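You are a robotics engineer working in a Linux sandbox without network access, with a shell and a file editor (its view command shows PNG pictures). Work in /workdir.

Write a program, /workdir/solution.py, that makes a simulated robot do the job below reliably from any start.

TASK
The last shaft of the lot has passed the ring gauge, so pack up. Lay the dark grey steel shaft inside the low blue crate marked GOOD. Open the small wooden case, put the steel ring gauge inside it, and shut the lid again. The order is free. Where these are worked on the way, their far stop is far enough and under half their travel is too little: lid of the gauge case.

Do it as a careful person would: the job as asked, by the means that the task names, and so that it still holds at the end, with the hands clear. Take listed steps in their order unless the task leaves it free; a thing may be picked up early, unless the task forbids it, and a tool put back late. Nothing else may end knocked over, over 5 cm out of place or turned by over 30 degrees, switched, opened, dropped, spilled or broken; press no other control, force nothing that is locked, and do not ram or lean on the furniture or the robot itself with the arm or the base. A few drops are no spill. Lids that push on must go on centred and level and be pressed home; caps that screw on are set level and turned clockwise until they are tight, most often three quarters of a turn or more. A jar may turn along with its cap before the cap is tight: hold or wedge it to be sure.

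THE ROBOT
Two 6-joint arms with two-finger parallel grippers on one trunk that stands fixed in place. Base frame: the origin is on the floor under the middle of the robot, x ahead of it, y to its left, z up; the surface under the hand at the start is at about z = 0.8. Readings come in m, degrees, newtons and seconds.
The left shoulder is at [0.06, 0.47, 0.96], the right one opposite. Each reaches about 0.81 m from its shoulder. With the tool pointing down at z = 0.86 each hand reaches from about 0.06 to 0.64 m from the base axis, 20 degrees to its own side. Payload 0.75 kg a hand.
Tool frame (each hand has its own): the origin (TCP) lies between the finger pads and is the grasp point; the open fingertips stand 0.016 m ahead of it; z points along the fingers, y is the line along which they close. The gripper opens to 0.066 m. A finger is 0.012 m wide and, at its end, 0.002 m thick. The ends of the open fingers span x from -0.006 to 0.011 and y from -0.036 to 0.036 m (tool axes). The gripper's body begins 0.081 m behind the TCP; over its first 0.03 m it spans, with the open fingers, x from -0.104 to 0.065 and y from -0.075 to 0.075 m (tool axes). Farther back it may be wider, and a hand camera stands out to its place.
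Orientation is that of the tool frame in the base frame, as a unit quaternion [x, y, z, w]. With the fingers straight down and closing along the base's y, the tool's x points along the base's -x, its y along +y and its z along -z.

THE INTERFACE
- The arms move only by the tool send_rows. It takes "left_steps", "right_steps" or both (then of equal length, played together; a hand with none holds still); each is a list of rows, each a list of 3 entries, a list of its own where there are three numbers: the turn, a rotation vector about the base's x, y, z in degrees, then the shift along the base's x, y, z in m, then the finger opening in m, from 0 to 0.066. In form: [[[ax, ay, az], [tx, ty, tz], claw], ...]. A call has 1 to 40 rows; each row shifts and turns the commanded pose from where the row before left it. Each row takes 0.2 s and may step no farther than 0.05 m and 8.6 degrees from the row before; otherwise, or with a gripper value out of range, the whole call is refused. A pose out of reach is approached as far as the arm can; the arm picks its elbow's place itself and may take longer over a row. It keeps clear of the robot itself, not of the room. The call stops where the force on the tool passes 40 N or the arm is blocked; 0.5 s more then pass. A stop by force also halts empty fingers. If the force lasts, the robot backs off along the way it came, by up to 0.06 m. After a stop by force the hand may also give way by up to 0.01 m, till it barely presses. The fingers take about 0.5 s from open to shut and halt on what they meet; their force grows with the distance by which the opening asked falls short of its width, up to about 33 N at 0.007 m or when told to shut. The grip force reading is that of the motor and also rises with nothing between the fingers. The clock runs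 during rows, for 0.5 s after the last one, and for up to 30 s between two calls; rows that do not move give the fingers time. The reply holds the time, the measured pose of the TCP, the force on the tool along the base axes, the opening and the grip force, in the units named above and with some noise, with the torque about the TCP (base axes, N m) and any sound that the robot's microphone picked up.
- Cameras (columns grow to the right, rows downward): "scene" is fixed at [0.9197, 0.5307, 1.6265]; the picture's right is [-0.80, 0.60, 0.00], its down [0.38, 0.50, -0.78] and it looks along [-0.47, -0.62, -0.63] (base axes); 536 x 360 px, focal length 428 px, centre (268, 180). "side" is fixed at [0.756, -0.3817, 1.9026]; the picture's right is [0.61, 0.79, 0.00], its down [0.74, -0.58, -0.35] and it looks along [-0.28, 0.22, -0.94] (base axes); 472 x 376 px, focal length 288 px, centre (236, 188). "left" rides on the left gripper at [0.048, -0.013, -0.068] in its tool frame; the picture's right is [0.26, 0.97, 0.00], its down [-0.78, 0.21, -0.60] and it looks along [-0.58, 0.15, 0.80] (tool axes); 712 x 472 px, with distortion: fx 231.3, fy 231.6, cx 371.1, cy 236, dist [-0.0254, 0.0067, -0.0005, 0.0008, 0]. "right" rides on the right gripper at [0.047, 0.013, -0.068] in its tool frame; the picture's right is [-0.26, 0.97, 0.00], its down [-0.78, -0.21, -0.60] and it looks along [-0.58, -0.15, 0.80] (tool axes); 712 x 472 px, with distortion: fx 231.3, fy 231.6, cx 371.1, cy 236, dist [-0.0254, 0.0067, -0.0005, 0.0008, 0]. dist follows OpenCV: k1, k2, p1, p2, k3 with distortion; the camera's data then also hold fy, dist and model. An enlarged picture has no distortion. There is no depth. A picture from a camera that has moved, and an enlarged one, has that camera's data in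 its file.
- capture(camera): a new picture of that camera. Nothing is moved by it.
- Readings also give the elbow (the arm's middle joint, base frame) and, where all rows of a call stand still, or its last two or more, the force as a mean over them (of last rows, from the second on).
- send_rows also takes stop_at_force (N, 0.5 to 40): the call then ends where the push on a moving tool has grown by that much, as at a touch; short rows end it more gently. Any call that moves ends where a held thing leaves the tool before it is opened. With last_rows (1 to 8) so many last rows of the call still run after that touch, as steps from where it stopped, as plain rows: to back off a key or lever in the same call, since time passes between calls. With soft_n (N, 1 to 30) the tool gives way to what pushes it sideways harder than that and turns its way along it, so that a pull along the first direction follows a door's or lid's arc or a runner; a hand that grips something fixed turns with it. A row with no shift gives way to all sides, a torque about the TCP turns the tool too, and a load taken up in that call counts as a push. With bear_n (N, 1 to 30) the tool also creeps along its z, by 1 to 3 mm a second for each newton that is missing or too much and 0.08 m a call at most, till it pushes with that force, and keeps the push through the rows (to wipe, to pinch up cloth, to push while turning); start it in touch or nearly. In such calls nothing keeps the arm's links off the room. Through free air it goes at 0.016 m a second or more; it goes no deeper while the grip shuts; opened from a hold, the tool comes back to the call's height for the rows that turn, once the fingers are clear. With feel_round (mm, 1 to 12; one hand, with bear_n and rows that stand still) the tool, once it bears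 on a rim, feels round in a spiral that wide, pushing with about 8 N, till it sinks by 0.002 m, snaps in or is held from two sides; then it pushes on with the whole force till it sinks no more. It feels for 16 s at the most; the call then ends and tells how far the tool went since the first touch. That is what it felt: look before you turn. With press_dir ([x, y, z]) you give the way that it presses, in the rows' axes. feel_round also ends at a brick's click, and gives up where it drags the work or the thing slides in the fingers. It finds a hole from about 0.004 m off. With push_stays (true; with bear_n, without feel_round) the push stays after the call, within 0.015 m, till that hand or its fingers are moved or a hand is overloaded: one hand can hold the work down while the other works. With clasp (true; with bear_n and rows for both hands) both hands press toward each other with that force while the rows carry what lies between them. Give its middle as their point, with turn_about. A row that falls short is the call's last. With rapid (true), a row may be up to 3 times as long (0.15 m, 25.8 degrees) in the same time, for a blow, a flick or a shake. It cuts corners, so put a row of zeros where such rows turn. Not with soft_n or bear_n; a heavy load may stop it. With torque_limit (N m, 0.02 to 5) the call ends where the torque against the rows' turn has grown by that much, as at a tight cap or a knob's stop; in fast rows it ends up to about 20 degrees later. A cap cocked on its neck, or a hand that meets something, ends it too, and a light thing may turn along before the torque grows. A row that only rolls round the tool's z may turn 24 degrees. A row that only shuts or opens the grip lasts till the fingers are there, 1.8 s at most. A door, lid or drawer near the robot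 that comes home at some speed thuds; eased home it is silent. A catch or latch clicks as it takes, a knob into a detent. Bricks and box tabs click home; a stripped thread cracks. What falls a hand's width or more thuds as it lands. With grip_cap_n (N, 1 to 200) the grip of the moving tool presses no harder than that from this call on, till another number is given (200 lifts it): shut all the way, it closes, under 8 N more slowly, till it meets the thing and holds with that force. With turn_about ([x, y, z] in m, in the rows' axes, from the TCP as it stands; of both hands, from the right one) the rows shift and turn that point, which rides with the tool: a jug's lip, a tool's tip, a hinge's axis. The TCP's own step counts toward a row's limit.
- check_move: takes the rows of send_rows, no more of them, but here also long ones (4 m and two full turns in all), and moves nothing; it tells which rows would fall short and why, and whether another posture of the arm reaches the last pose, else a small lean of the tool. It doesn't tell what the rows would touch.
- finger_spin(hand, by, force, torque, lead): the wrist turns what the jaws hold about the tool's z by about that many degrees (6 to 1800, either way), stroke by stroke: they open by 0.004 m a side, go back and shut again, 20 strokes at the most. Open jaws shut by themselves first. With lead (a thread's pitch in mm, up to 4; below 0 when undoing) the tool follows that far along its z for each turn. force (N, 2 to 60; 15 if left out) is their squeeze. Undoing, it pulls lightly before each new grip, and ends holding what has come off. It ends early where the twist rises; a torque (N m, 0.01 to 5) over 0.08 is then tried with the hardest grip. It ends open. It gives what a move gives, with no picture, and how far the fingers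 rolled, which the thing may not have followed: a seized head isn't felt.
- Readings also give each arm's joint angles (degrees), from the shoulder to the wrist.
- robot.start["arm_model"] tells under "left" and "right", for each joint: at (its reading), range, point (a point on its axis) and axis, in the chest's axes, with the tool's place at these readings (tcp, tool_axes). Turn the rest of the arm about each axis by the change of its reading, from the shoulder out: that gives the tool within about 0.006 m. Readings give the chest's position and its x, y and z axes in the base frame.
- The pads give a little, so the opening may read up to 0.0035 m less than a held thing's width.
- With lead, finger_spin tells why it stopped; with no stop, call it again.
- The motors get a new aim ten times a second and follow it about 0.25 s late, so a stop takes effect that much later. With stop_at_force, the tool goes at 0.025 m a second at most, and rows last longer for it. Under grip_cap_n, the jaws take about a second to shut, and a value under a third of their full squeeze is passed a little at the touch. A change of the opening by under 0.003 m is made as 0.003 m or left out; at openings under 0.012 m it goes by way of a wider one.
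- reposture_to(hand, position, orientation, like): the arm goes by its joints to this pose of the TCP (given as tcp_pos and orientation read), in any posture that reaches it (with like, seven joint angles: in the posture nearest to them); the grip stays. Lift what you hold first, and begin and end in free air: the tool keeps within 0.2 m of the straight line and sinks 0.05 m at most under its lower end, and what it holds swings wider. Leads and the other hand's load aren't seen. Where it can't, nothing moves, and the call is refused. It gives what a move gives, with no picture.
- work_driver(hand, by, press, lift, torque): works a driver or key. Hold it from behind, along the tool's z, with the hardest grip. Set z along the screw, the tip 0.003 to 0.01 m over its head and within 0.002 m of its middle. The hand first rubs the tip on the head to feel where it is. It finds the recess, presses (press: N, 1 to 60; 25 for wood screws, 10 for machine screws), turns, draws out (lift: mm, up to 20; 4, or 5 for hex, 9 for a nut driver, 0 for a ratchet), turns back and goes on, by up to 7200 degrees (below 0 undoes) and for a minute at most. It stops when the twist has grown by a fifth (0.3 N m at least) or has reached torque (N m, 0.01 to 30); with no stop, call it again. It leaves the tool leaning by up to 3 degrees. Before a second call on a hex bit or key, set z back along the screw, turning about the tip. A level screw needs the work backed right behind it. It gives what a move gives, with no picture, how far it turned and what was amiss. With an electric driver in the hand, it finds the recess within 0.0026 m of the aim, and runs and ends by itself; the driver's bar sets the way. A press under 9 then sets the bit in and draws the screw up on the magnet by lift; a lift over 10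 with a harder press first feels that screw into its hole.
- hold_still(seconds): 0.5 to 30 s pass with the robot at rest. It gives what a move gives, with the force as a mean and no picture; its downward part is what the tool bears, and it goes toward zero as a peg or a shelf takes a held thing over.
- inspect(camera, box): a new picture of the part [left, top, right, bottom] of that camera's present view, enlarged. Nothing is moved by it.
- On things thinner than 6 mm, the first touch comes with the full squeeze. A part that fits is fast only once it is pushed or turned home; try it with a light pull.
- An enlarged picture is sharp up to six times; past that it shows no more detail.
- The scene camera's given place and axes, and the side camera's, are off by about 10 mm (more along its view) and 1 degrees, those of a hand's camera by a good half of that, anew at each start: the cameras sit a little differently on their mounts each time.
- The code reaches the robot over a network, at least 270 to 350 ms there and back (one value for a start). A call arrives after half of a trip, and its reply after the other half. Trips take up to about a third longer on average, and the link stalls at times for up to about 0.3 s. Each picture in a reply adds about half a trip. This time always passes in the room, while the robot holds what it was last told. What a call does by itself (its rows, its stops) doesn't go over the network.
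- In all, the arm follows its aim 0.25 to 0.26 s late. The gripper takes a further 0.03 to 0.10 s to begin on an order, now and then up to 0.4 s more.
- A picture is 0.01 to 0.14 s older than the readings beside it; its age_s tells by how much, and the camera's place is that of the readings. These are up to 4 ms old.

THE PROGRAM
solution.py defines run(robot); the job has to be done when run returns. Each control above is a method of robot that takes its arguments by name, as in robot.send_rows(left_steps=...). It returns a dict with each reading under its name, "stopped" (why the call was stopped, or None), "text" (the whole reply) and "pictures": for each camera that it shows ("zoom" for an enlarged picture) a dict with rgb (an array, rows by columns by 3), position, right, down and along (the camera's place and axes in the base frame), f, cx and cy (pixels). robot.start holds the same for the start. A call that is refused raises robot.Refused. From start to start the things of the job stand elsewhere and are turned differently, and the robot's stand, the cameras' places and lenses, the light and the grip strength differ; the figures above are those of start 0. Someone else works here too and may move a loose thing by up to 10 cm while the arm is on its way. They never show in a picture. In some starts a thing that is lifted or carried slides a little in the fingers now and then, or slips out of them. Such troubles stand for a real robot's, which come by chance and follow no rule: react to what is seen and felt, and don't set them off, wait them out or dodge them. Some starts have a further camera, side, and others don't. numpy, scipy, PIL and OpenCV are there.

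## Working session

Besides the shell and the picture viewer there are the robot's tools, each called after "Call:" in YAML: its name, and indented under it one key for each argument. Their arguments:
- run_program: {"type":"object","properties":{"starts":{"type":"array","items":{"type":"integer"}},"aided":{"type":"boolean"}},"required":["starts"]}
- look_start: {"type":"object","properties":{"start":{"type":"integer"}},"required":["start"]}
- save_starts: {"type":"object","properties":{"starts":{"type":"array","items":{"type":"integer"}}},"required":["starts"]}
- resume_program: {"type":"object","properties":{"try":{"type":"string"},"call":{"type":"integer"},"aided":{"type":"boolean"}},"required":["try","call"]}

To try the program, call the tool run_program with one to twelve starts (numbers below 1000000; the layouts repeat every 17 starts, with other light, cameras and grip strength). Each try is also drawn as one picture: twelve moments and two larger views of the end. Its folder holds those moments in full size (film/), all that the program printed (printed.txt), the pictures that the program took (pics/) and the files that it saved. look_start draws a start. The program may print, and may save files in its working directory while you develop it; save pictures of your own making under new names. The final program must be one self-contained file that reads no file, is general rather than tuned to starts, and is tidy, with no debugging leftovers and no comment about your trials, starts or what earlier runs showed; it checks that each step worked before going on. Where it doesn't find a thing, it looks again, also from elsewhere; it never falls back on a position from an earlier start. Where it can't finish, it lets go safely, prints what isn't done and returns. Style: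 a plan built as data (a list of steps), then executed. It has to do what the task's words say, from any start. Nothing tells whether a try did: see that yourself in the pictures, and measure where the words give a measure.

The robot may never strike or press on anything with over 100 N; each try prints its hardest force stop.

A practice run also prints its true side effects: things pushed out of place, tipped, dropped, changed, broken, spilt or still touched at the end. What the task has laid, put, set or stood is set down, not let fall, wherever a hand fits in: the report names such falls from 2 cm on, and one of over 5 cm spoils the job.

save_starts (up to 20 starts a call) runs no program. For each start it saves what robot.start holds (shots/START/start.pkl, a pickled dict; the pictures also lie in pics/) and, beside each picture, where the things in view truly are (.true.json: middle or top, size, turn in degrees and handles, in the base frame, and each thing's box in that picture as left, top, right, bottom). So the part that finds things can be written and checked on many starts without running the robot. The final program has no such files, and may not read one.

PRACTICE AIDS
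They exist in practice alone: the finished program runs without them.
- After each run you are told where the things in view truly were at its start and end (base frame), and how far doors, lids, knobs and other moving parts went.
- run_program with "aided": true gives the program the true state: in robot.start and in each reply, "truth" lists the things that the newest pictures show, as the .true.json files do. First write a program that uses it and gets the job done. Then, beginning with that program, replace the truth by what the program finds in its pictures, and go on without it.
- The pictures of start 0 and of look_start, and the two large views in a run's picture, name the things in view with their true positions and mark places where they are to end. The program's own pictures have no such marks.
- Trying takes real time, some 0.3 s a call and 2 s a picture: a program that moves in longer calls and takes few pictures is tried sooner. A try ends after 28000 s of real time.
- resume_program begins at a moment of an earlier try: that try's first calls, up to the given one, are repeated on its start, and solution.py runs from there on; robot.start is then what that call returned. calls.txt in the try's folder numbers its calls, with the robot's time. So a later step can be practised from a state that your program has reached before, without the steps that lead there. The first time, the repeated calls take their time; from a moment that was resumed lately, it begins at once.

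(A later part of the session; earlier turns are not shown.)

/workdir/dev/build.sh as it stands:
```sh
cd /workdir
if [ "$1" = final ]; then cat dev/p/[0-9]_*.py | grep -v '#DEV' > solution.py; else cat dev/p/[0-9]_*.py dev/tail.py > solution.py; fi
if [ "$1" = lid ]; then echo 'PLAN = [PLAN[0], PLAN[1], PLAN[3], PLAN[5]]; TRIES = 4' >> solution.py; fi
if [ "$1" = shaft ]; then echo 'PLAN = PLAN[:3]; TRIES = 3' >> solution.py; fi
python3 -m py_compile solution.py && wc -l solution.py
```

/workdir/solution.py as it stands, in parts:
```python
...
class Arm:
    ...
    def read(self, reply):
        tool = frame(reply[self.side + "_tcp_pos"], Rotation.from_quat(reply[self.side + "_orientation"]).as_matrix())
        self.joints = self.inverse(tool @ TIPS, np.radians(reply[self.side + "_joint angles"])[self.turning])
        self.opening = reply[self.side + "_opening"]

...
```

Call:
run_program:
  starts: [359,360,368,369,370,358]
  aided: true

```text
start 359: the program ran to its end; ended at 90 s after 33 calls; force stops 0; side effects: none; picture: runs/032_start359/film.png
truly, at the start (base frame, m): dark steel shaft middle [0.39, -0.239, 0.805], turned 15.0 degrees; crate for good shafts top [0.78, -0.32, 0.814], turned -90.0 degrees; lid of the gauge case middle [0.329, 0.037, 0.824], turned to -0.0 degrees (shut 0.0, open 105.0); 10 mm GO ring gauge middle [0.493, -0.163, 0.805], turned -97.0 degrees; gauge case top [0.328, 0.037, 0.806], turned 83.0 degrees; wooden gauge case middle [0.328, 0.037, 0.81], turned 83.0 degrees; dial needle middle [0.614, 0.02, 0.931], turned to -0.1 degrees (shut 0.0, open 576.0); dial arm middle [0.638, 0.016, 0.925], turned to -0.0 degrees (shut 0.0, open 100.0); dial plunger middle [0.625, 0.02, 0.874], slid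 to -0.0 (shut 0.0, open 0.008)
truly, at the end (base frame, m): dark steel shaft middle [0.754, -0.342, 0.819], turned -41.0 degrees; crate for good shafts top [0.78, -0.32, 0.814], turned -90.0 degrees; lid of the gauge case middle [0.329, 0.037, 0.824], turned to -0.0 degrees (shut 0.0, open 105.0); 10 mm GO ring gauge middle [0.493, -0.163, 0.805], turned -97.0 degrees; gauge case top [0.328, 0.037, 0.806], turned 83.0 degrees; crate for good shafts middle [0.78, -0.32, 0.837], turned -90.0 degrees; reject crate middle [0.67, -0.64, 0.837], turned -90.0 degrees; right bench drawer middle [0.443, -0.48, 0.652], slid to 0.0 (shut 0.0, open 0.34); dial arm middle [0.638, 0.016, 0.925], turned to -0.0 degrees (shut 0.0, open 100.0); dial plunger middle [0.625, 0.02, 0.874], slid to -0.0 (shut 0.0, open 0.008); steel shaft middle [0.935, -0.32, 0.819], turned -90.0 degrees; steel shaft middle [0.697, 0.475, 0.805], turned 180.0 degrees; steel shaft middle [0.701, 0.444, 0.805], turned -180.0 degrees; steel shaft middle [0.698, 0.496, 0.805], turned -180.0 degrees; steel shaft middle [0.697, 0.506, 0.805], turned -180.0 degrees; steel shaft middle [0.945, -0.32, 0.819], turned -90.0 degrees
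truly, parts that move: lid of the gauge case turns from 0 (shut) to 105 (open) degrees: -0 at the start, -0 to -0 on the way, -0 at the end; dial needle turns from 0 (shut) to 576 (open) degrees: -0.1 at the start, -0.1 to -0.1 on the way, -0.1 at the end; dial arm turns from 0 (shut) to 100 (open) degrees: -0 at the start, -0 to -0 on the way, -0 at the end; dial plunger slides from 0 (shut) to 8 (open) mm: -0 at the start, -0 to -0 on the way, -0 at the end; right bench drawer slides from 0 (shut) to 340 (open) mm: 0 at the start, 0 to 0 on the way, 0 at the end; digital scale tare button slides from 0 (shut) to 2 (open) mm: -0 at the start, -0 to -0 on the way, -0 at the end

start 360: the program ran to its end; ended at 82 s after 31 calls; force stops 0; side effects: none; picture: runs/032_start360/film.png
truly, at the start (base frame, m): dark steel shaft middle [0.433, -0.277, 0.805], turned -141.0 degrees; crate for good shafts top [0.78, -0.37, 0.814], turned -90.0 degrees; lid of the gauge case middle [0.359, 0.191, 0.824], turned to -0.0 degrees (shut 0.0, open 105.0); 10 mm GO ring gauge middle [0.532, -0.02, 0.805], turned -58.0 degrees; gauge case top [0.36, 0.191, 0.806], turned -72.0 degrees; wooden gauge case middle [0.36, 0.191, 0.81], turned -72.0 degrees; dial arm middle [0.638, -0.034, 0.925], turned to -0.0 degrees (shut 0.0, open 100.0); dial plunger middle [0.625, -0.03, 0.874], slid to -0.0 (shut 0.0, open 0.008)
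truly, at the end (base frame, m): dark steel shaft middle [0.749, -0.372, 0.819], turned 136.0 degrees; crate for good shafts top [0.78, -0.37, 0.814], turned -90.0 degrees; lid of the gauge case middle [0.359, 0.191, 0.824], turned to -0.0 degrees (shut 0.0, open 105.0); 10 mm GO ring gauge middle [0.532, -0.02, 0.805], turned -58.0 degrees; gauge case top [0.36, 0.191, 0.806], turned -72.0 degrees; crate for good shafts middle [0.78, -0.37, 0.837], turned -90.0 degrees; wooden gauge case middle [0.36, 0.191, 0.81], turned -72.0 degrees; reject crate middle [0.67, -0.69, 0.837], turned -90.0 degrees; dial arm middle [0.638, -0.034, 0.925], turned to -0.0 degrees (shut 0.0, open 100.0); steel shaft middle [0.935, -0.37, 0.819], turned -90.0 degrees; steel shaft middle [0.945, -0.37, 0.819], turned -90.0 degrees; steel shaft middle [0.955, -0.37, 0.819], turned -90.0 degrees; steel shaft middle [0.697, 0.425, 0.805], turned 180.0 degrees; steel shaft middle [0.697, 0.456, 0.805], turned -180.0 degrees; steel shaft middle [0.698, 0.446, 0.805], turned -180.0 degrees; steel shaft middle [0.701, 0.394, 0.805], turned -180.0 degrees
truly, parts that move: lid of the gauge case turns from 0 (shut) to 105 (open) degrees: -0 at the start, -0 to -0 on the way, -0 at the end; dial arm turns from 0 (shut) to 100 (open) degrees: -0 at the start, -0 to -0 on the way, -0 at the end; dial plunger slides from 0 (shut) to 8 (open) mm: -0 at the start, -0 to -0 on the way, -0 at the end; left bench drawer slides from 0 (shut) to 340 (open) mm: 0 at the start, 0 to 0 on the way, 0 at the end; right bench drawer slides from 0 (shut) to 340 (open) mm: 0 at the start, 0 to 0 on the way, 0 at the end

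start 368: the program ran to its end; ended at 87 s after 33 calls; force stops 0; side effects: none; picture: runs/032_start368/film.png
truly, at the start (base frame, m): dark steel shaft middle [0.344, -0.114, 0.805], turned -130.0 degrees; crate for good shafts top [0.78, -0.32, 0.814], turned -90.0 degrees; lid of the gauge case middle [0.455, 0.127, 0.824], turned to -0.0 degrees (shut 0.0, open 105.0); 10 mm GO ring gauge middle [0.465, -0.186, 0.805], turned 143.0 degrees; gauge case top [0.454, 0.127, 0.806], turned 67.0 degrees; wooden gauge case middle [0.454, 0.127, 0.81], turned 67.0 degrees; dial arm middle [0.638, 0.016, 0.925], turned to -0.0 degrees (shut 0.0, open 100.0); dial plunger middle [0.625, 0.02, 0.874], slid to -0.0 (shut 0.0, open 0.008)
truly, at the end (base frame, m): dark steel shaft middle [0.751, -0.327, 0.819], turned 135.0 degrees; crate for good shafts top [0.78, -0.32, 0.814], turned -90.0 degrees; lid of the gauge case middle [0.455, 0.127, 0.824], turned to -0.0 degrees (shut 0.0, open 105.0); 10 mm GO ring gauge middle [0.465, -0.186, 0.805], turned 143.0 degrees; gauge case top [0.454, 0.127, 0.806], turned 67.0 degrees; crate for good shafts middle [0.78, -0.32, 0.837], turned -90.0 degrees; reject crate middle [0.67, -0.64, 0.837], turned -90.0 degrees; wooden gauge case middle [0.454, 0.127, 0.81], turned 67.0 degrees; dial arm middle [0.638, 0.016, 0.925], turned to -0.0 degrees (shut 0.0, open 100.0); steel shaft middle [0.935, -0.32, 0.819], turned -90.0 degrees; right bench drawer middle [0.442, -0.48, 0.652], slid to 0.0 (shut 0.0, open 0.34); steel shaft middle [0.945, -0.32, 0.819], turned -90.0 degrees; dial plunger middle [0.625, 0.02, 0.874], slid to -0.0 (shut 0.0, open 0.008); steel shaft middle [0.955, -0.32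, 0.819], turned -90.0 degrees; steel shaft middle [0.697, 0.475, 0.805], turned 180.0 degrees; steel shaft middle [0.701, 0.444, 0.805], turned 180.0 degrees
truly, parts that move: lid of the gauge case turns from 0 (shut) to 105 (open) degrees: -0 at the start, -0 to -0 on the way, -0 at the end; dial arm turns from 0 (shut) to 100 (open) degrees: -0 at the start, -0 to -0 on the way, -0 at the end; dial plunger slides from 0 (shut) to 8 (open) mm: -0 at the start, -0 to -0 on the way, -0 at the end; right bench drawer slides from 0 (shut) to 340 (open) mm: 0 at the start, 0 to 0 on the way, 0 at the end; dial needle turns from 0 (shut) to 576 (open) degrees: -0.1 at the start, -0.1 to -0.1 on the way, -0.1 at the end

start 369: the program ran to its end; ended at 82 s after 31 calls; force stops 0; side effects: none; picture: runs/032_start369/film.png
truly, at the start (base frame, m): dark steel shaft middle [0.4, -0.149, 0.805], turned -22.0 degrees; crate for good shafts top [0.78, -0.27, 0.814], turned -90.0 degrees; lid of the gauge case middle [0.426, 0.104, 0.824], turned to -0.0 degrees (shut 0.0, open 105.0); 10 mm GO ring gauge middle [0.365, -0.03, 0.805], turned -1.0 degrees; gauge case top [0.425, 0.103, 0.806], turned 130.0 degrees; wooden gauge case middle [0.425, 0.103, 0.81], turned 130.0 degrees; dial arm middle [0.638, 0.066, 0.925], turned to -0.0 degrees (shut 0.0, open 100.0); dial plunger middle [0.625, 0.07, 0.874], slid to -0.0 (shut 0.0, open 0.008)
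truly, at the end (base frame, m): dark steel shaft middle [0.75, -0.293, 0.819], turned 40.0 degrees; crate for good shafts top [0.78, -0.27, 0.814], turned -90.0 degrees; lid of the gauge case middle [0.426, 0.104, 0.824], turned to -0.0 degrees (shut 0.0, open 105.0); 10 mm GO ring gauge middle [0.365, -0.03, 0.805], turned -1.0 degrees; gauge case top [0.425, 0.103, 0.806], turned 130.0 degrees; crate for good shafts middle [0.78, -0.27, 0.837], turned -90.0 degrees; reject crate middle [0.67, -0.59, 0.837], turned -90.0 degrees; wooden gauge case middle [0.425, 0.103, 0.81], turned 130.0 degrees; dial arm middle [0.638, 0.066, 0.925], turned to -0.0 degrees (shut 0.0, open 100.0); dial plunger middle [0.625, 0.07, 0.874], slid to -0.0 (shut 0.0, open 0.008); steel shaft middle [0.935, -0.27, 0.819], turned -90.0 degrees; steel shaft middle [0.701, 0.494, 0.805], turned -180.0 degrees; steel shaft middle [0.697, 0.525, 0.805], turned 180.0 degrees; steel shaft middle [0.945, -0.27, 0.819], turned -90.0 degrees; steel shaft middle [0.698, 0.546, 0.805], turned -180.0 degrees; steel shaft middle [0.709, 0.504, 0.805], turned -180.0 degrees
truly, parts that move: lid of the gauge case turns from 0 (shut) to 105 (open) degrees: -0 at the start, -0 to -0 on the way, -0 at the end; dial arm turns from 0 (shut) to 100 (open) degrees: -0 at the start, -0 to -0 on the way, -0 at the end; dial plunger slides from 0 (shut) to 8 (open) mm: -0 at the start, -0 to -0 on the way, -0 at the end; right bench drawer slides from 0 (shut) to 340 (open) mm: 0 at the start, 0 to 0 on the way, 0 at the end; dial needle turns from 0 (shut) to 576 (open) degrees: -0.1 at the start, -0.1 to -0.1 on the way, -0.1 at the end; digital scale tare button slides from 0 (shut) to 2 (open) mm: -0 at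 the start, -0 to -0 on the way, -0 at the end

start 370: the program ran to its end; ended at 87 s after 33 calls; force stops 0; side effects: none; picture: runs/032_start370/film.png
truly, at the start (base frame, m): dark steel shaft middle [0.344, -0.127, 0.805], turned -179.0 degrees; crate for good shafts top [0.797, -0.198, 0.814], turned 91.0 degrees; lid of the gauge case middle [0.336, 0.191, 0.824], turned to -0.0 degrees (shut 0.0, open 105.0); 10 mm GO ring gauge middle [0.46, 0.009, 0.805], turned -56.0 degrees; gauge case top [0.335, 0.191, 0.806], turned 66.0 degrees; wooden gauge case middle [0.335, 0.191, 0.81], turned 66.0 degrees; dial arm middle [0.588, 0.116, 0.925], turned to -0.0 degrees (shut 0.0, open 100.0); dial plunger middle [0.575, 0.12, 0.874], slid to -0.0 (shut 0.0, open 0.008); steel shaft middle [0.622, -0.2, 0.819], turned 91.0 degrees; steel shaft middle [0.632, -0.2, 0.819], turned 91.0 degrees; steel shaft middle [0.642, -0.2, 0.819], turned 91.0 degrees
truly, at the end (base frame, m): dark steel shaft middle [0.768, -0.212, 0.819], turned -139.0 degrees; crate for good shafts top [0.797, -0.198, 0.814], turned 91.0 degrees; lid of the gauge case middle [0.336, 0.191, 0.824], turned to -0.0 degrees (shut 0.0, open 105.0); 10 mm GO ring gauge middle [0.46, 0.009, 0.805], turned -56.0 degrees; gauge case top [0.335, 0.191, 0.806], turned 66.0 degrees; steel shaft middle [0.622, -0.2, 0.819], turned 91.0 degrees; steel shaft middle [0.632, -0.2, 0.819], turned 91.0 degrees; steel shaft middle [0.642, -0.2, 0.819], turned 91.0 degrees; crate for good shafts middle [0.797, -0.198, 0.837], turned 91.0 degrees; wooden gauge case middle [0.335, 0.191, 0.81], turned 66.0 degrees; reject crate middle [0.62, -0.54, 0.837], turned -90.0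 degrees; dial arm middle [0.588, 0.116, 0.925], turned to -0.0 degrees (shut 0.0, open 100.0); steel shaft middle [0.651, 0.544, 0.805], turned 180.0 degrees; steel shaft middle [0.647, 0.575, 0.805], turned 180.0 degrees; steel shaft middle [0.66, 0.554, 0.805], turned 180.0 degrees; digital scale tare button middle [0.804, -0.595, 0.819], slid to -0.0 (shut 0.0, open 0.002)
truly, parts that move: lid of the gauge case turns from 0 (shut) to 105 (open) degrees: -0 at the start, -0 to -0 on the way, -0 at the end; dial arm turns from 0 (shut) to 100 (open) degrees: -0 at the start, -0 to -0 on the way, -0 at the end; dial plunger slides from 0 (shut) to 8 (open) mm: -0 at the start, -0 to -0 on the way, -0 at the end; digital scale tare button slides from 0 (shut) to 2 (open) mm: -0 at the start, -0 to -0 on the way, -0 at the end; dial needle turns from 0 (shut) to 576 (open) degrees: -0.1 at the start, -0.1 to -0.1 on the way, -0.1 at the end

start 358: the program ran to its end; ended at 86 s after 31 calls; force stops 0; side effects: none; picture: runs/032_start358/film.png
truly, at the start (base frame, m): dark steel shaft middle [0.4, -0.077, 0.805], turned -57.0 degrees; crate for good shafts top [0.783, -0.318, 0.814], turned 88.0 degrees; lid of the gauge case middle [0.443, 0.23, 0.824], turned to -0.0 degrees (shut 0.0, open 105.0); 10 mm GO ring gauge middle [0.415, 0.085, 0.805], turned 143.0 degrees; gauge case top [0.442, 0.23, 0.806], turned 96.0 degrees; dial needle middle [0.564, 0.02, 0.931], turned to -0.1 degrees (shut 0.0, open 576.0); dial arm middle [0.588, 0.016, 0.925], turned to -0.0 degrees (shut 0.0, open 100.0); wooden gauge case middle [0.442, 0.23, 0.81], turned 96.0 degrees; dial plunger middle [0.575, 0.02, 0.874], slid to -0.0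 (shut 0.0, open 0.008)
truly, at the end (base frame, m): dark steel shaft middle [0.763, -0.341, 0.819], turned -143.0 degrees; crate for good shafts top [0.783, -0.318, 0.814], turned 88.0 degrees; lid of the gauge case middle [0.443, 0.23, 0.824], turned to -0.0 degrees (shut 0.0, open 105.0); 10 mm GO ring gauge middle [0.415, 0.085, 0.805], turned 143.0 degrees; gauge case top [0.442, 0.23, 0.806], turned 96.0 degrees; steel shaft middle [0.608, -0.311, 0.819], turned 88.0 degrees; steel shaft middle [0.618, -0.312, 0.819], turned 88.0 degrees; steel shaft middle [0.628, -0.312, 0.819], turned 88.0 degrees; crate for good shafts middle [0.783, -0.318, 0.837], turned 88.0 degrees; wooden gauge case middle [0.442, 0.23, 0.81], turned 96.0 degrees; reject crate middle [0.62, -0.64, 0.837], turned -90.0 degrees; dial arm middle [0.588, 0.016, 0.925], turned to -0.0 degrees (shut 0.0, open 100.0); steel shaft middle [0.651, 0.444, 0.805], turned 180.0 degrees; steel shaft middle [0.647, 0.475, 0.805], turned 180.0 degrees; steel shaft middle [0.648, 0.495, 0.805], turned 180.0 degrees; steel shaft middle [0.647, 0.506, 0.805], turned 180.0 degrees
truly, parts that move: lid of the gauge case turns from 0 (shut) to 105 (open) degrees: -0 at the start, -0 to -0 on the way, -0 at the end; dial needle turns from 0 (shut) to 576 (open) degrees: -0.1 at the start, -0.1 to -0.1 on the way, -0.1 at the end; dial arm turns from 0 (shut) to 100 (open) degrees: -0 at the start, -0 to -0 on the way, -0 at the end; dial plunger slides from 0 (shut) to 8 (open) mm: -0 at the start, -0 to -0 on the way, -0 at the end; right bench drawer slides from 0 (shut) to 340 (open) mm: 0 at the start, 0 to 0 on the way, 0 at the end
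```

```bash
cd /workdir && bash dev/build.sh final && wc -l solution.py && grep -n "DEV\|truth\|open(\|pickle\|imwrite" solution.py; awk 'length>120' solution.py | wc -l; python3 -m pyflakes solution.py 2>&1 | head; python3 -c "import ast;ast.parse(open('solution.py').read());print('ok')"
```

```text
1380 solution.py
1380 solution.py
637:        self.stated_mount = self.mount = None   # the camera's pose on the hand: as read, and in truth
0
python3.13: No module named pyflakes
ok
```

```bash
cd /workdir && sed -n 1,520p solution.py
```

```text
"""Pack up the inspection bench: the shaft into the GOOD crate, the ring gauge into its case.

Things are found by their colour and measured by fitting their outlines in the hand cameras'
pictures. Each fit also refines an estimate of how far the arm truly is from its readings.
Poses are 4 x 4 matrices in the base frame; lengths are in metres, angles in radians.
"""
from contextlib import suppress
from dataclasses import dataclass
from functools import cache
from itertools import product
from typing import Callable

import cv2
import numpy as np
from scipy.ndimage import gaussian_filter1d, map_coordinates
from scipy.spatial.transform import Rotation

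DEG = np.pi / 180
UP = np.array([0.0, 0.0, 1.0])
BENCH = 0.80                                # height of the bench
WORK_AREA = ((0.12, -0.60), (0.68, 0.55))   # the part of the bench that the hands can reach


class Trouble(Exception):
    """A step did not go as planned."""


class Missing(Trouble):
    """A thing is nowhere to be seen."""


# ---------------------------------------------------------------- geometry

def frame(position=(0, 0, 0), turn=(0, 0, 0)):
    """A pose from a position and a rotation vector or matrix."""
    pose = np.eye(4)
    pose[:3, :3] = turn if np.ndim(turn) == 2 else cv2.Rodrigues(np.array(turn, float))[0]
    pose[:3, 3] = position
    return pose


def placed(pose, points):
    """Points given in a frame, in the frame's parent."""
    return np.asarray(points) @ pose[:3, :3].T + pose[:3, 3]


def local(pose, points):
    """Points given in a frame's parent, in the frame."""
    return (np.asarray(points) - pose[:3, 3]) @ pose[:3, :3]


def shifted(pose, change):
    """The pose shifted by change[:3] and turned about its own origin by change[3:]."""
    return frame(pose[:3, 3] + change[:3], frame(turn=change[3:])[:3, :3] @ pose[:3, :3])


def difference(goal, pose):
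    """The change that takes pose to goal."""
    turn = Rotation.from_matrix(goal[:3, :3] @ pose[:3, :3].T).as_rotvec()
    return np.r_[goal[:3, 3] - pose[:3, 3], turn]


def wrapped(angle, period=2 * np.pi):
    return (angle + period / 2) % period - period / 2


def grid(*axes):
    """All combinations of the given values, one to a row."""
    return np.stack(np.meshgrid(*axes, indexing="ij"), -1).reshape(-1, len(axes)).astype(float)


def box(low, high):
    return grid(*zip(low, high))


def circle(radius, count, height=0.0):
    angle = np.arange(count) * 2 * np.pi / count
    return np.c_[radius * np.cos(angle), radius * np.sin(angle), np.full(count, height)]


def box_edges(low, high, spacing=0.012):
    """Points along the twelve edges of a box."""
    points = []
    for axis in range(3):
        values = list(zip(low, high))
        count = int(np.ceil((high[axis] - low[axis]) / spacing)) + 1
        values[axis] = np.linspace(low[axis], high[axis], count)
        points.append(grid(*values))
    return np.unique(np.vstack(points), axis=0)


def clearance(points, obstacles):
    """The distance of each point from the nearest of some boxes (pose, low, high); < 0 inside."""
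    least = np.ones(points.shape[:-1])
    for pose, low, high in obstacles:
        inner = local(pose, points)
        out = np.maximum(np.array(low) - inner, inner - np.array(high))
        least = np.minimum(least, np.linalg.norm(np.maximum(out, 0), axis=-1) + np.minimum(out.max(-1), 0))
    return least


# ---------------------------------------------------------------- the things on the bench
# A thing's state is (x, y, yaw, lid angle, rise, tilt); the last three are its posture. Its frame
# lies under its middle, raised off the bench by the rise and with its x axis tilted up.

YAW, LID, RISE, TILT = range(2, 6)
SHAFT_LENGTH, SHAFT_RADIUS = 0.25, 0.005
RING_RADIUS, RING_HEIGHT = 0.016, 0.010
CRATE_OUTER, CRATE_INNER = (0.205, 0.150), (0.185, 0.130)   # half sizes
CRATE_FLOOR, CRATE_RIM = 0.014, 0.075
CASE_INNER, CASE_FLOOR = (0.037, 0.062), 0.006
CASE_BODY = ((-0.045, -0.07, 0.0), (0.045, 0.07, 0.02))     # x points from the hinge to the tab
CASE_LID = ((-0.045, -0.07, 0.02), (0.045, 0.07, 0.028))
CASE_TAB = ((0.045, -0.014, 0.022), (0.060, 0.014, 0.0245))
HINGE = np.array([-0.045, 0.0, 0.02])
LID_SHUT, LID_OPEN = 0.0, 104 * DEG
STAND_PLATE = ((-0.08, -0.11, 0.0), (0.08, 0.11, 0.022))
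STAND_BLOCKS = ((-0.06, -0.09, 0.0), (0.065, 0.09, 0.11))
STAND_DIAL = ((-0.05, -0.035, 0.0), (0.065, 0.035, 0.175))


@dataclass(frozen=True, eq=False)
class Thing:
    name: str
    colour: str         # the kind of colour that marks it
    height: float
    marks: Callable     # lid angle -> points that show its colour, and groups of points beside it
    parts: Callable     # lid angle -> the corners of its convex parts
    solids: Callable    # lid angle -> boxes (pose, low, high) to keep clear of
    slack: float        # how far its true outline may be from its parts
    yaws: np.ndarray    # the turns at which it is sought, from where it was
    cell: float         # the spacing at which it is sought
    sight: float        # how far back the hand stands to see all of it
    area: tuple = WORK_AREA
    skirt: float = -1.0         # below this height it mirrors the bench, and its outline is of no use
    play: tuple = (0, 0, 0)     # how unsure its posture is, once it has fallen on something or its lid was worked
    postures: tuple = ()        # those in which it is then sought, besides flat and shut


def stance(state):
    return frame((state[0], state[1], BENCH + state[RISE]), (0, 0, state[YAW])) @ frame(turn=(0, -state[TILT], 0))


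def swing(angle):
    """How the lid's frame lies in the case's when it is open by this angle."""
    return frame(HINGE, (0, -angle, 0)) @ frame(-HINGE)


def sides(half_x, half_y, height):
    """Four rows of points along the sides of a rectangle."""
    xs, ys = np.linspace(-0.85, 0.85, 6) * half_x, np.linspace(-0.85, 0.85, 6) * half_y
    return ([grid([side * half_x], ys, [height]) for side in (-1, 1)]
            + [grid(xs, [side * half_y], [height]) for side in (-1, 1)])


def fixed_boxes(*boxes):
    return lambda _: [(np.eye(4), low, high) for low, high in boxes]


def walls(outer, inner, height):
    (x, y), (inner_x, inner_y) = outer, inner
    return [((-x, -y, 0), (-inner_x, y, height)), ((inner_x, -y, 0), (x, y, height)),
            ((-x, -y, 0), (x, -inner_y, height)), ((-x, inner_y, 0), (x, y, height))]


def shaft_marks(_):
    along = np.linspace(-0.12, 0.12, 17)
    return grid(along, [0], [SHAFT_RADIUS]), [grid(along, [side * 0.013], [0]) for side in (-1, 1)]


def shaft_parts(_):
    ends = [circle(0.0048, 12, side * SHAFT_LENGTH / 2) for side in (-1, 1)]
    return [np.vstack(ends)[:, [2, 0, 1]] + SHAFT_RADIUS * UP]


def ring_marks(_):
    inside = np.vstack([circle(0.009, 8, RING_HEIGHT), circle(0.013, 12, RING_HEIGHT / 2)])
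    return inside, [np.roll(circle(0.024, 24), 3 * k, 0)[:12] for k in range(8)]


def ring_parts(_):
    return [np.vstack([circle(RING_RADIUS, 48, height) for height in (0.0005, 0.0095)])]


def crate_marks(_):
    return np.vstack(sides(0.195, 0.14, CRATE_RIM) + sides(0.195, 0.14, 0.005)), sides(0.225, 0.17, 0)


def crate_parts(_, radius=0.015):
    x, y = np.array(CRATE_OUTER) - radius
    foot = grid((-x, x), (-y, y), [0.002])[:, None] + circle(radius - 0.003, 12)
    rim = grid((-x, x), (-y, y), [CRATE_RIM])[:, None] + circle(radius, 12)
    return [np.reshape([foot, rim], (-1, 3))]


def case_marks(angle):
    inside = np.vstack(sides(0.04, 0.065, 0.002) + [placed(swing(angle), row) for row in sides(0.04, 0.065, 0.028)])
    around = sides(0.056, 0.081, 0)
    return inside, around if angle < 20 * DEG else around[1:2]


def case_parts(angle):
    return [box(*CASE_BODY), placed(swing(angle), box(*CASE_LID)), placed(swing(angle), box(*CASE_TAB))]


def case_solids(angle):
    body = [(np.eye(4), *wall) for wall in walls(CASE_BODY[1][:2], CASE_INNER, CASE_BODY[1][2])]
    return body + [(swing(angle), *CASE_LID), (swing(angle), *CASE_TAB)]


def stand_marks(_):
    return np.vstack(sides(0.072, 0.102, 0.02)), [np.vstack(sides(0.095, 0.125, 0))]


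SHAFT = Thing("shaft", "steel", 2 * SHAFT_RADIUS, shaft_marks, shaft_parts,
              fixed_boxes(((-0.125, -0.005, 0), (0.125, 0.005, 0.01))),
              slack=0.0008, yaws=np.arange(-90, 90, 1.5) * DEG, cell=0.002, sight=0.17,
              play=(0, 0.03, 15 * DEG), postures=((0, CRATE_RIM, 0), (0, 0.05, 20 * DEG), (0, 0.05, -20 * DEG)))
RING = Thing("ring gauge", "steel", RING_HEIGHT, ring_marks, ring_parts,
             fixed_boxes(((-0.015, -0.015, 0), (0.015, 0.015, 0.01))),
             slack=0.0005, yaws=np.zeros(1), cell=0.0015, sight=0.13, skirt=0.009,
             play=(0, 0.008, 0), postures=((0, 0.02, 0),))
CRATE = Thing("crate", "blue", CRATE_RIM, crate_marks, crate_parts,
              fixed_boxes(*walls(CRATE_OUTER, CRATE_INNER, CRATE_RIM)),
              slack=0.003, yaws=np.arange(-45, 46, 3) * DEG, cell=0.005, sight=0.22,
              area=((0.5, -0.7), (1.0, 0.3)))
CASE = Thing("case", "wood", CASE_LID[1][2], case_marks, case_parts, case_solids,
             slack=0.0004, yaws=np.arange(-90, 90, 4) * DEG, cell=0.003, sight=0.16,
             play=(8 * DEG, 0, 0), postures=((LID_OPEN, 0, 0), (75 * DEG, 0, 0), (40 * DEG, 0, 0)))
STAND = Thing("dial stand", "grey", STAND_PLATE[1][2], stand_marks, lambda _: [box(*STAND_PLATE)],
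              fixed_boxes(STAND_PLATE, STAND_BLOCKS, STAND_DIAL),
              slack=0.003, yaws=np.arange(-10, 11, 5) * DEG, cell=0.004, sight=0.2,
              area=((0.5, -0.3), (0.8, 0.4)))
THINGS = (SHAFT, RING, CASE, CRATE, STAND)
INSIDES = {CRATE: (CRATE_INNER, CRATE_FLOOR), CASE: (CASE_INNER, CASE_FLOOR)}


# ---------------------------------------------------------------- pictures
# A hand's frame is the tool frame moved to the middle of the fingertips.

TIPS = frame((0.003, 0.0, 0.016))


def finger_outline(opening, side, length=0.02):
    """The corners of a fingertip's outline as its hand's camera sees it, in the hand's frame."""
    half, end = opening / 2, -0.003
    corners = np.array([[0.005 + 0.198 * length, half + 0.002 + 0.436 * length, end - length],
                        [0.005, half + 0.002, end], [0.005, half, end], [-0.005, half, end],
                        [-0.005 - 0.358 * length, half + 0.098 * length, end - length]])
    return corners * (1, side, 1)


def sample(image, pixels, outside=0.0):
    return map_coordinates(image, [pixels[..., 1], pixels[..., 0]], order=1, cval=outside)


def ramp(value, zero, one):
    return np.clip((value - zero) / (one - zero), 0, 1)


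def camera_pose(picture):
    axes = np.array([picture["right"], picture["down"], picture["along"]]).T
    return frame(picture["position"], Rotation.from_matrix(axes).as_matrix())


class View:
    """A picture and the pose of its camera."""

    def __init__(self, picture, camera):
        self.lens, self.camera = picture, camera
        self.rgb = cv2.GaussianBlur(picture["rgb"].astype(np.float32), (0, 0), 0.6)
        self.clear = np.ones(self.rgb.shape[:2], np.float32)

    def pixels(self, points, camera=None):
        return self.project(local(self.camera if camera is None else camera, points))

    def project(self, points):
        """The pixels of points given in the camera's frame."""
        x, y, z = np.moveaxis(points, -1, 0)
        x, y = (np.where(z > 1e-3, np.clip(v / np.maximum(z, 1e-3), -3, 3), 3) for v in (x, y))
        k1, k2, p1, p2, k3 = self.lens.get("dist", np.zeros(5))
        r = x * x + y * y
        scale = 1 + r * (k1 + r * (k2 + r * k3))
        u = x * scale + 2 * p1 * x * y + p2 * (r + 2 * x * x)
        v = y * scale + p1 * (r + 2 * y * y) + 2 * p2 * x * y
        return np.stack([u * self.lens["f"] + self.lens["cx"] - 0.5,
                         v * self.lens.get("fy", self.lens["f"]) + self.lens["cy"] - 0.5], -1)

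    def hide(self, outline):
        """Take no notice of a convex patch of the picture."""
        hull = cv2.convexHull(outline.round().astype(np.int32))
        cv2.fillPoly(self.clear, [hull], 0)
        cv2.polylines(self.clear, [hull], True, 0, 9)

    def hide_fingers(self, hand, opening):
        for side in (-1, 1):
            outline = self.pixels(placed(hand, finger_outline(opening, side)))
            outline[0] += 30 * (outline[0] - outline[1])
            outline[4] += 30 * (outline[4] - outline[3])
            self.hide(outline)

    def evidence(self, colour):
        """For each pixel, from 0 to 1, how well it has this kind of colour."""
        red, green, blue = np.moveaxis(self.rgb, -1, 0)
        greenness = (green - red) / (np.maximum(green, red) + 10)
        on_bench = (greenness > 0.15) & (green > blue + 3)
        bench = np.median(greenness[on_bench]) if on_bench.mean() > 0.02 else 0.4
        is_blue = ramp(blue - red, 42, 75) * ramp(blue - green, -20, -4)
        yellowness = (green - blue) / (green + 10)
        glare = 0.15 * ramp(red, 215, 235) * ramp(yellowness, 0.07, 0.12)   # overexposed wood is pale yellow
        is_wood = (ramp(glare - greenness, 0.03, 0.12) * ramp(yellowness, 0.02, 0.12)
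                   * ramp(green / (red + 1), 0.3, 0.42) * ramp(blue / (green + 1), 0.15, 0.3))
        pale = ramp(greenness / bench, 0.8, 0.45) * ramp(greenness, -0.25, -0.12) * (1 - is_wood)
        return {"blue": is_blue, "wood": is_wood, "steel": pale, "grey": pale * (1 - is_blue)}[colour]

    def contrast(self, colour):
        """A picture that is darker on a thing of this colour than around it."""
        if colour == "blue":
            return -60 * self.evidence(colour)
        greenness = self.rgb[..., 1] - self.rgb[..., 0]
        return greenness if colour == "wood" else np.abs(greenness)

    def patch(self, corners):
        """The pixels that span a convex part, whose corners are given in the camera's frame."""
        points = np.linspace(corners[:, None], corners[None], 8).reshape(-1, 3)
        return self.project(points[points[:, 2] > 0.01])

    def explained(self, colour, parts):
        """How much of a colour in and around some convex parts, given in the camera's frame, lies in them."""
        outside = np.ones(self.clear.shape, np.uint8)
        for patch in filter(len, map(self.patch, parts)):
            cv2.fillPoly(outside, [cv2.convexHull(patch.round().astype(np.int32))], 0)
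        away, weight = cv2.distanceTransform(outside, cv2.DIST_L2, 3), self.evidence(colour) * self.clear
        return weight[away < 4].sum() / (weight[away < 80].sum() + 1)

    def from_above(self, image, xs, ys, height, unknown):
        """The image as it falls on a grid of places at one height."""
        pixels = self.pixels(grid(xs, ys, [height]))
        seen = sample(self.clear, pixels)
        values = seen * sample(image, pixels) + (1 - seen) * unknown
        return values.reshape(len(xs), len(ys)).astype(np.float32)


def search(view, thing, area, like):
    """How well a thing, lying like in some state, matches the picture at best in an area, and its state there."""
    cell, evidence, (inside, beside) = thing.cell, view.evidence(thing.colour), thing.marks(like[LID])
    pad = int(np.linalg.norm(np.vstack([inside, *beside])[:, :2], axis=1).max() / cell) + 2
    counts = [int((high - low) / cell) + 1 for low, high in zip(*area)]
    xs, ys = (low + cell * np.arange(-pad, count + pad) for low, count in zip(area[0], counts))
    layers = {}

    def mean_at(points, yaw):
        total = np.zeros(counts, np.float32)
        for x, y, height in placed(stance(np.r_[0, 0, yaw, like[LID:]]), points):
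            height = round(height, 3)
            if height not in layers:
                layers[height] = view.from_above(evidence, xs, ys, height, 0.35)
            i, j = pad + round(x / cell), pad + round(y / cell)
            total += layers[height][i:i + counts[0], j:j + counts[1]]
        return total / len(points)

    best = (-1.0, None)
    for yaw in like[YAW] + thing.yaws:
        around = [np.minimum(mean_at(group, yaw), mean_at(group + thing.height * UP, yaw)) for group in beside]
        scores = mean_at(inside, yaw) - (np.max(around, 0) + np.mean(around, 0)) / 2
        scores = cv2.GaussianBlur(scores, (0, 0), 0.6)
        i, j = np.unravel_index(np.argmax(scores), counts)
        if scores[i, j] > best[0]:
            best = (float(scores[i, j]), np.r_[xs[pad + i], ys[pad + j], yaw, like[LID:]])
    return best


def flattened(rays):
    """A projection that shows all of some rays: it looks along the axis of a narrow cone round them."""
    units, axis = rays / np.linalg.norm(rays, axis=1)[:, None], -UP
    for step in range(2, 30):
        axis = axis + (units[np.argmin(units @ axis)] - axis) / step
    axes = np.linalg.svd(axis[None])[2]
    return lambda rays: (rays @ axes[1:].T / np.maximum(np.abs(rays @ axes[:1].T), 1e-3)).astype(np.float32)


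def silhouette(parts, eye):
    """Points spread evenly over the outline of convex parts, as seen from an eye. For each point it
    gives itself, one a little farther along and one inside its part, as weights of the corners."""
    rays, firsts = np.vstack(parts) - eye, np.cumsum([0] + [len(part) for part in parts])
    flat, corner, lengths, rows = flattened(rays), np.eye(len(rays)), np.linalg.norm(rays, axis=1), []
    hulls = [first + cv2.convexHull(flat(part - eye), returnPoints=False)[:, 0] for first, part in zip(firsts, parts)]
    for hull, first, last in zip(hulls, firsts, firsts[1:]):
        others = [flat(rays[other]) for other in hulls if other is not hull]
        for a, b in zip(hull, np.roll(hull, 1)):
            angle = np.arccos(min(rays[a] @ rays[b] / (lengths[a] * lengths[b]), 1 - 1e-9))
            count = int(angle / 0.018) + 1
            sines = np.sin(angle * (np.arange(count) + 0.5) / count)
            for share in lengths[a] * sines / (lengths[a] * sines + lengths[b] * sines[::-1]):
                along = corner[b] - corner[a]
                point = corner[a] + share * along
                spot = flat(point @ rays).tolist()
                if all(cv2.pointPolygonTest(other, spot, True) < -0.004 for other in others):
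                    rows.append((point, point + 0.02 * along, point + 0.02 * (corner[first:last].mean(0) - point)))
    return np.swapaxes(rows, 0, 1)


def find_edges(view, contrast, pixels, widths):
    """The strongest rise of contrast across an outline, within some width of each of its points.

    Returns the edges' places, the outward normals, which points are in view and which of
    those have an edge."""
    spots, ahead, inner = pixels
    normals = (ahead - spots)[:, ::-1] * (1, -1)
    normals *= (np.sign(((spots - inner) * normals).sum(1)) / (np.linalg.norm(normals, axis=1) + 1e-9))[:, None]
    steps = np.arange(-np.ceil(widths.max()) - 2, np.ceil(widths.max()) + 2.1, 0.5)
    line = spots[:, None] + steps[:, None] * normals[:, None]
    clear = sample(view.clear, line) > 0.99
    rise = 2 * gaussian_filter1d(sample(contrast, line), 2.0, axis=1, order=1, mode="nearest")
    rise *= cv2.erode(clear.astype(np.uint8), np.ones((1, 7), np.uint8))
    away = np.abs(steps) / widths[:, None]
    peak = np.argmax(np.where(away <= 1, rise * np.exp(-0.5 * away ** 2), -np.inf), axis=1)
    before, top, after = (rise[np.arange(len(peak)), peak + k] for k in (-1, 0, 1))
    offset = steps[peak] + np.clip(0.25 * (before - after) / np.minimum(before - 2 * top + after, -1e-6), -0.5, 0.5)
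    in_view = clear[:, np.abs(steps) <= 2].all(1)
    return spots + offset[:, None] * normals, normals, in_view, in_view & (top > 2.5)


def slopes_of(function, values):
    here = function(values)
    return np.stack([(function(values + 1e-5 * unit) - here) / 1e-5 for unit in np.eye(len(values))], -1)


def robust_fit(misses, values, prior, sigma):
    """Least squares with a Gaussian prior (mean, covariance), discounting large misses.

    Returns the values and their covariance."""
    mean, firmness = prior[0], np.linalg.inv(prior[1])
    for _ in range(3):
        miss, slopes = misses(values), slopes_of(misses, values)
        share = min(1.0, 25 / len(miss))    # neighbouring edge points err alike
        weights = share / sigma ** 2 / (1 + (miss / (2 * sigma)) ** 2) ** 2
        curvature = slopes.T @ (weights[:, None] * slopes) + firmness
        values = values - np.linalg.solve(curvature, slopes.T @ (weights * miss) + firmness @ (values - mean))
    return values, np.linalg.inv(curvature)


def fit_outline(view, contrast, outline, locate, prior, slack, widest=30):
    """Pull a modelled outline onto the picture's edges, searching less widely each round.

    outline(values) gives weights as silhouette does, locate(values, weights) their points in the
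    camera's frame; the last value is how much wider than modelled the thing appears. Returns the
    values, their covariance, and the share of the visible outline that lies on edges."""
    values, points = prior[0], outline(prior[0])[0]
    slopes = slopes_of(lambda trial: locate(trial, points), values)[:, :2]
    doubt = np.sqrt(np.median(((slopes @ prior[1]) * slopes).sum((1, 2))))
    for progress in np.linspace(0, 1, 6):
        weights = outline(values)
        points = locate(values, weights)
        scales = view.lens["f"] / np.linalg.norm(points[0], axis=1)
        sigmas = np.maximum(slack * scales, 0.4)
        widths = np.clip(2 * doubt * scales, 4, widest) ** (1 - progress) * np.maximum(1.5 * sigmas, 2) ** progress
        edges, normals, in_view, found = find_edges(view, contrast, view.project(points), widths)
        if found.sum() < 12:
            return *prior, 0.0

        def misses(trial, spots=weights[0][found], edges=edges[found], normals=normals[found], sigmas=sigmas[found]):
            return ((view.project(locate(trial, spots)) - edges) * normals).sum(1) + trial[-1] * sigmas

        values, covariance = robust_fit(misses, values, prior, np.maximum(sigmas, widths / 3)[found])
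    return values, covariance, (np.abs(misses(values)) < 1 + sigmas[found]).sum() / in_view.sum()


def fit_mount(view, nominal, opening):
    """Where a hand's camera truly sits in the hand's frame, from the fingertips that it shows."""
    rows = []
    for side in (-1, 1):
        corners = finger_outline(opening, side)
        for a, b, count in ((0, 1, 14), (2, 3, 8), (3, 4, 14)):
            along = corners[b] - corners[a]
            for point in corners[a] + np.linspace(0.1, 0.9, count)[:, None] * along:
                rows.append((point, point + 0.02 * along, point + 0.02 * (corners.mean(0) - point)))
    points, brightness = np.swapaxes(rows, 0, 1), view.rgb.max(2)
    normals = find_edges(view, brightness, view.pixels(points, nominal), np.full(len(rows), 2.0))[1]
    shifts = grid(*[np.arange(-0.016, 0.0161, 0.001)] * 2, np.arange(-0.016, 0.0161, 0.002))
    spots = view.pixels(points[0] - shifts[:, None], nominal)
    rises = sample(brightness, spots + 3 * normals) - sample(brightness, spots - 3 * normals)
    shift = shifts[np.argmax(np.clip(rises, -40, 40).sum(1))]
    prior = (np.r_[shift, np.zeros(4)], np.diag(np.square([0.005] * 3 + [0.4 * DEG] * 3 + [0.5])))
    values, _, share = fit_outline(
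        view, brightness, lambda _: points,
        lambda trial, spots: local(shifted(nominal, trial[:6]), spots), prior, 0.0, widest=5)
    return shifted(nominal, values[:6]), share


# ---------------------------------------------------------------- the estimate

class Belief:
    """One Gaussian estimate over several groups of values."""

    def __init__(self):
        self.slots, self.mean, self.covariance = {}, np.zeros(0), np.zeros((0, 0))

    def __contains__(self, key):
        return key in self.slots

    def __getitem__(self, key):
        return self.mean[self.slots[key]]

    def copy(self):
        other = Belief()
        other.slots, other.mean, other.covariance = dict(self.slots), self.mean.copy(), self.covariance.copy()
        return other

    def adopt(self, other):
        self.slots, self.mean, self.covariance = other.slots, other.mean, other.covariance

    def renew(self, key, mean, sigmas):
        """Replace all that was known of one group."""
        if key not in self.slots:
            self.slots[key] = len(self.mean) + np.arange(len(sigmas))
            self.mean, self.covariance = (np.pad(old, (0, len(sigmas))) for old in (self.mean, self.covariance))
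        slot = self.slots[key]
        self.mean[slot] = mean
        self.covariance[slot] = self.covariance[:, slot] = 0
```

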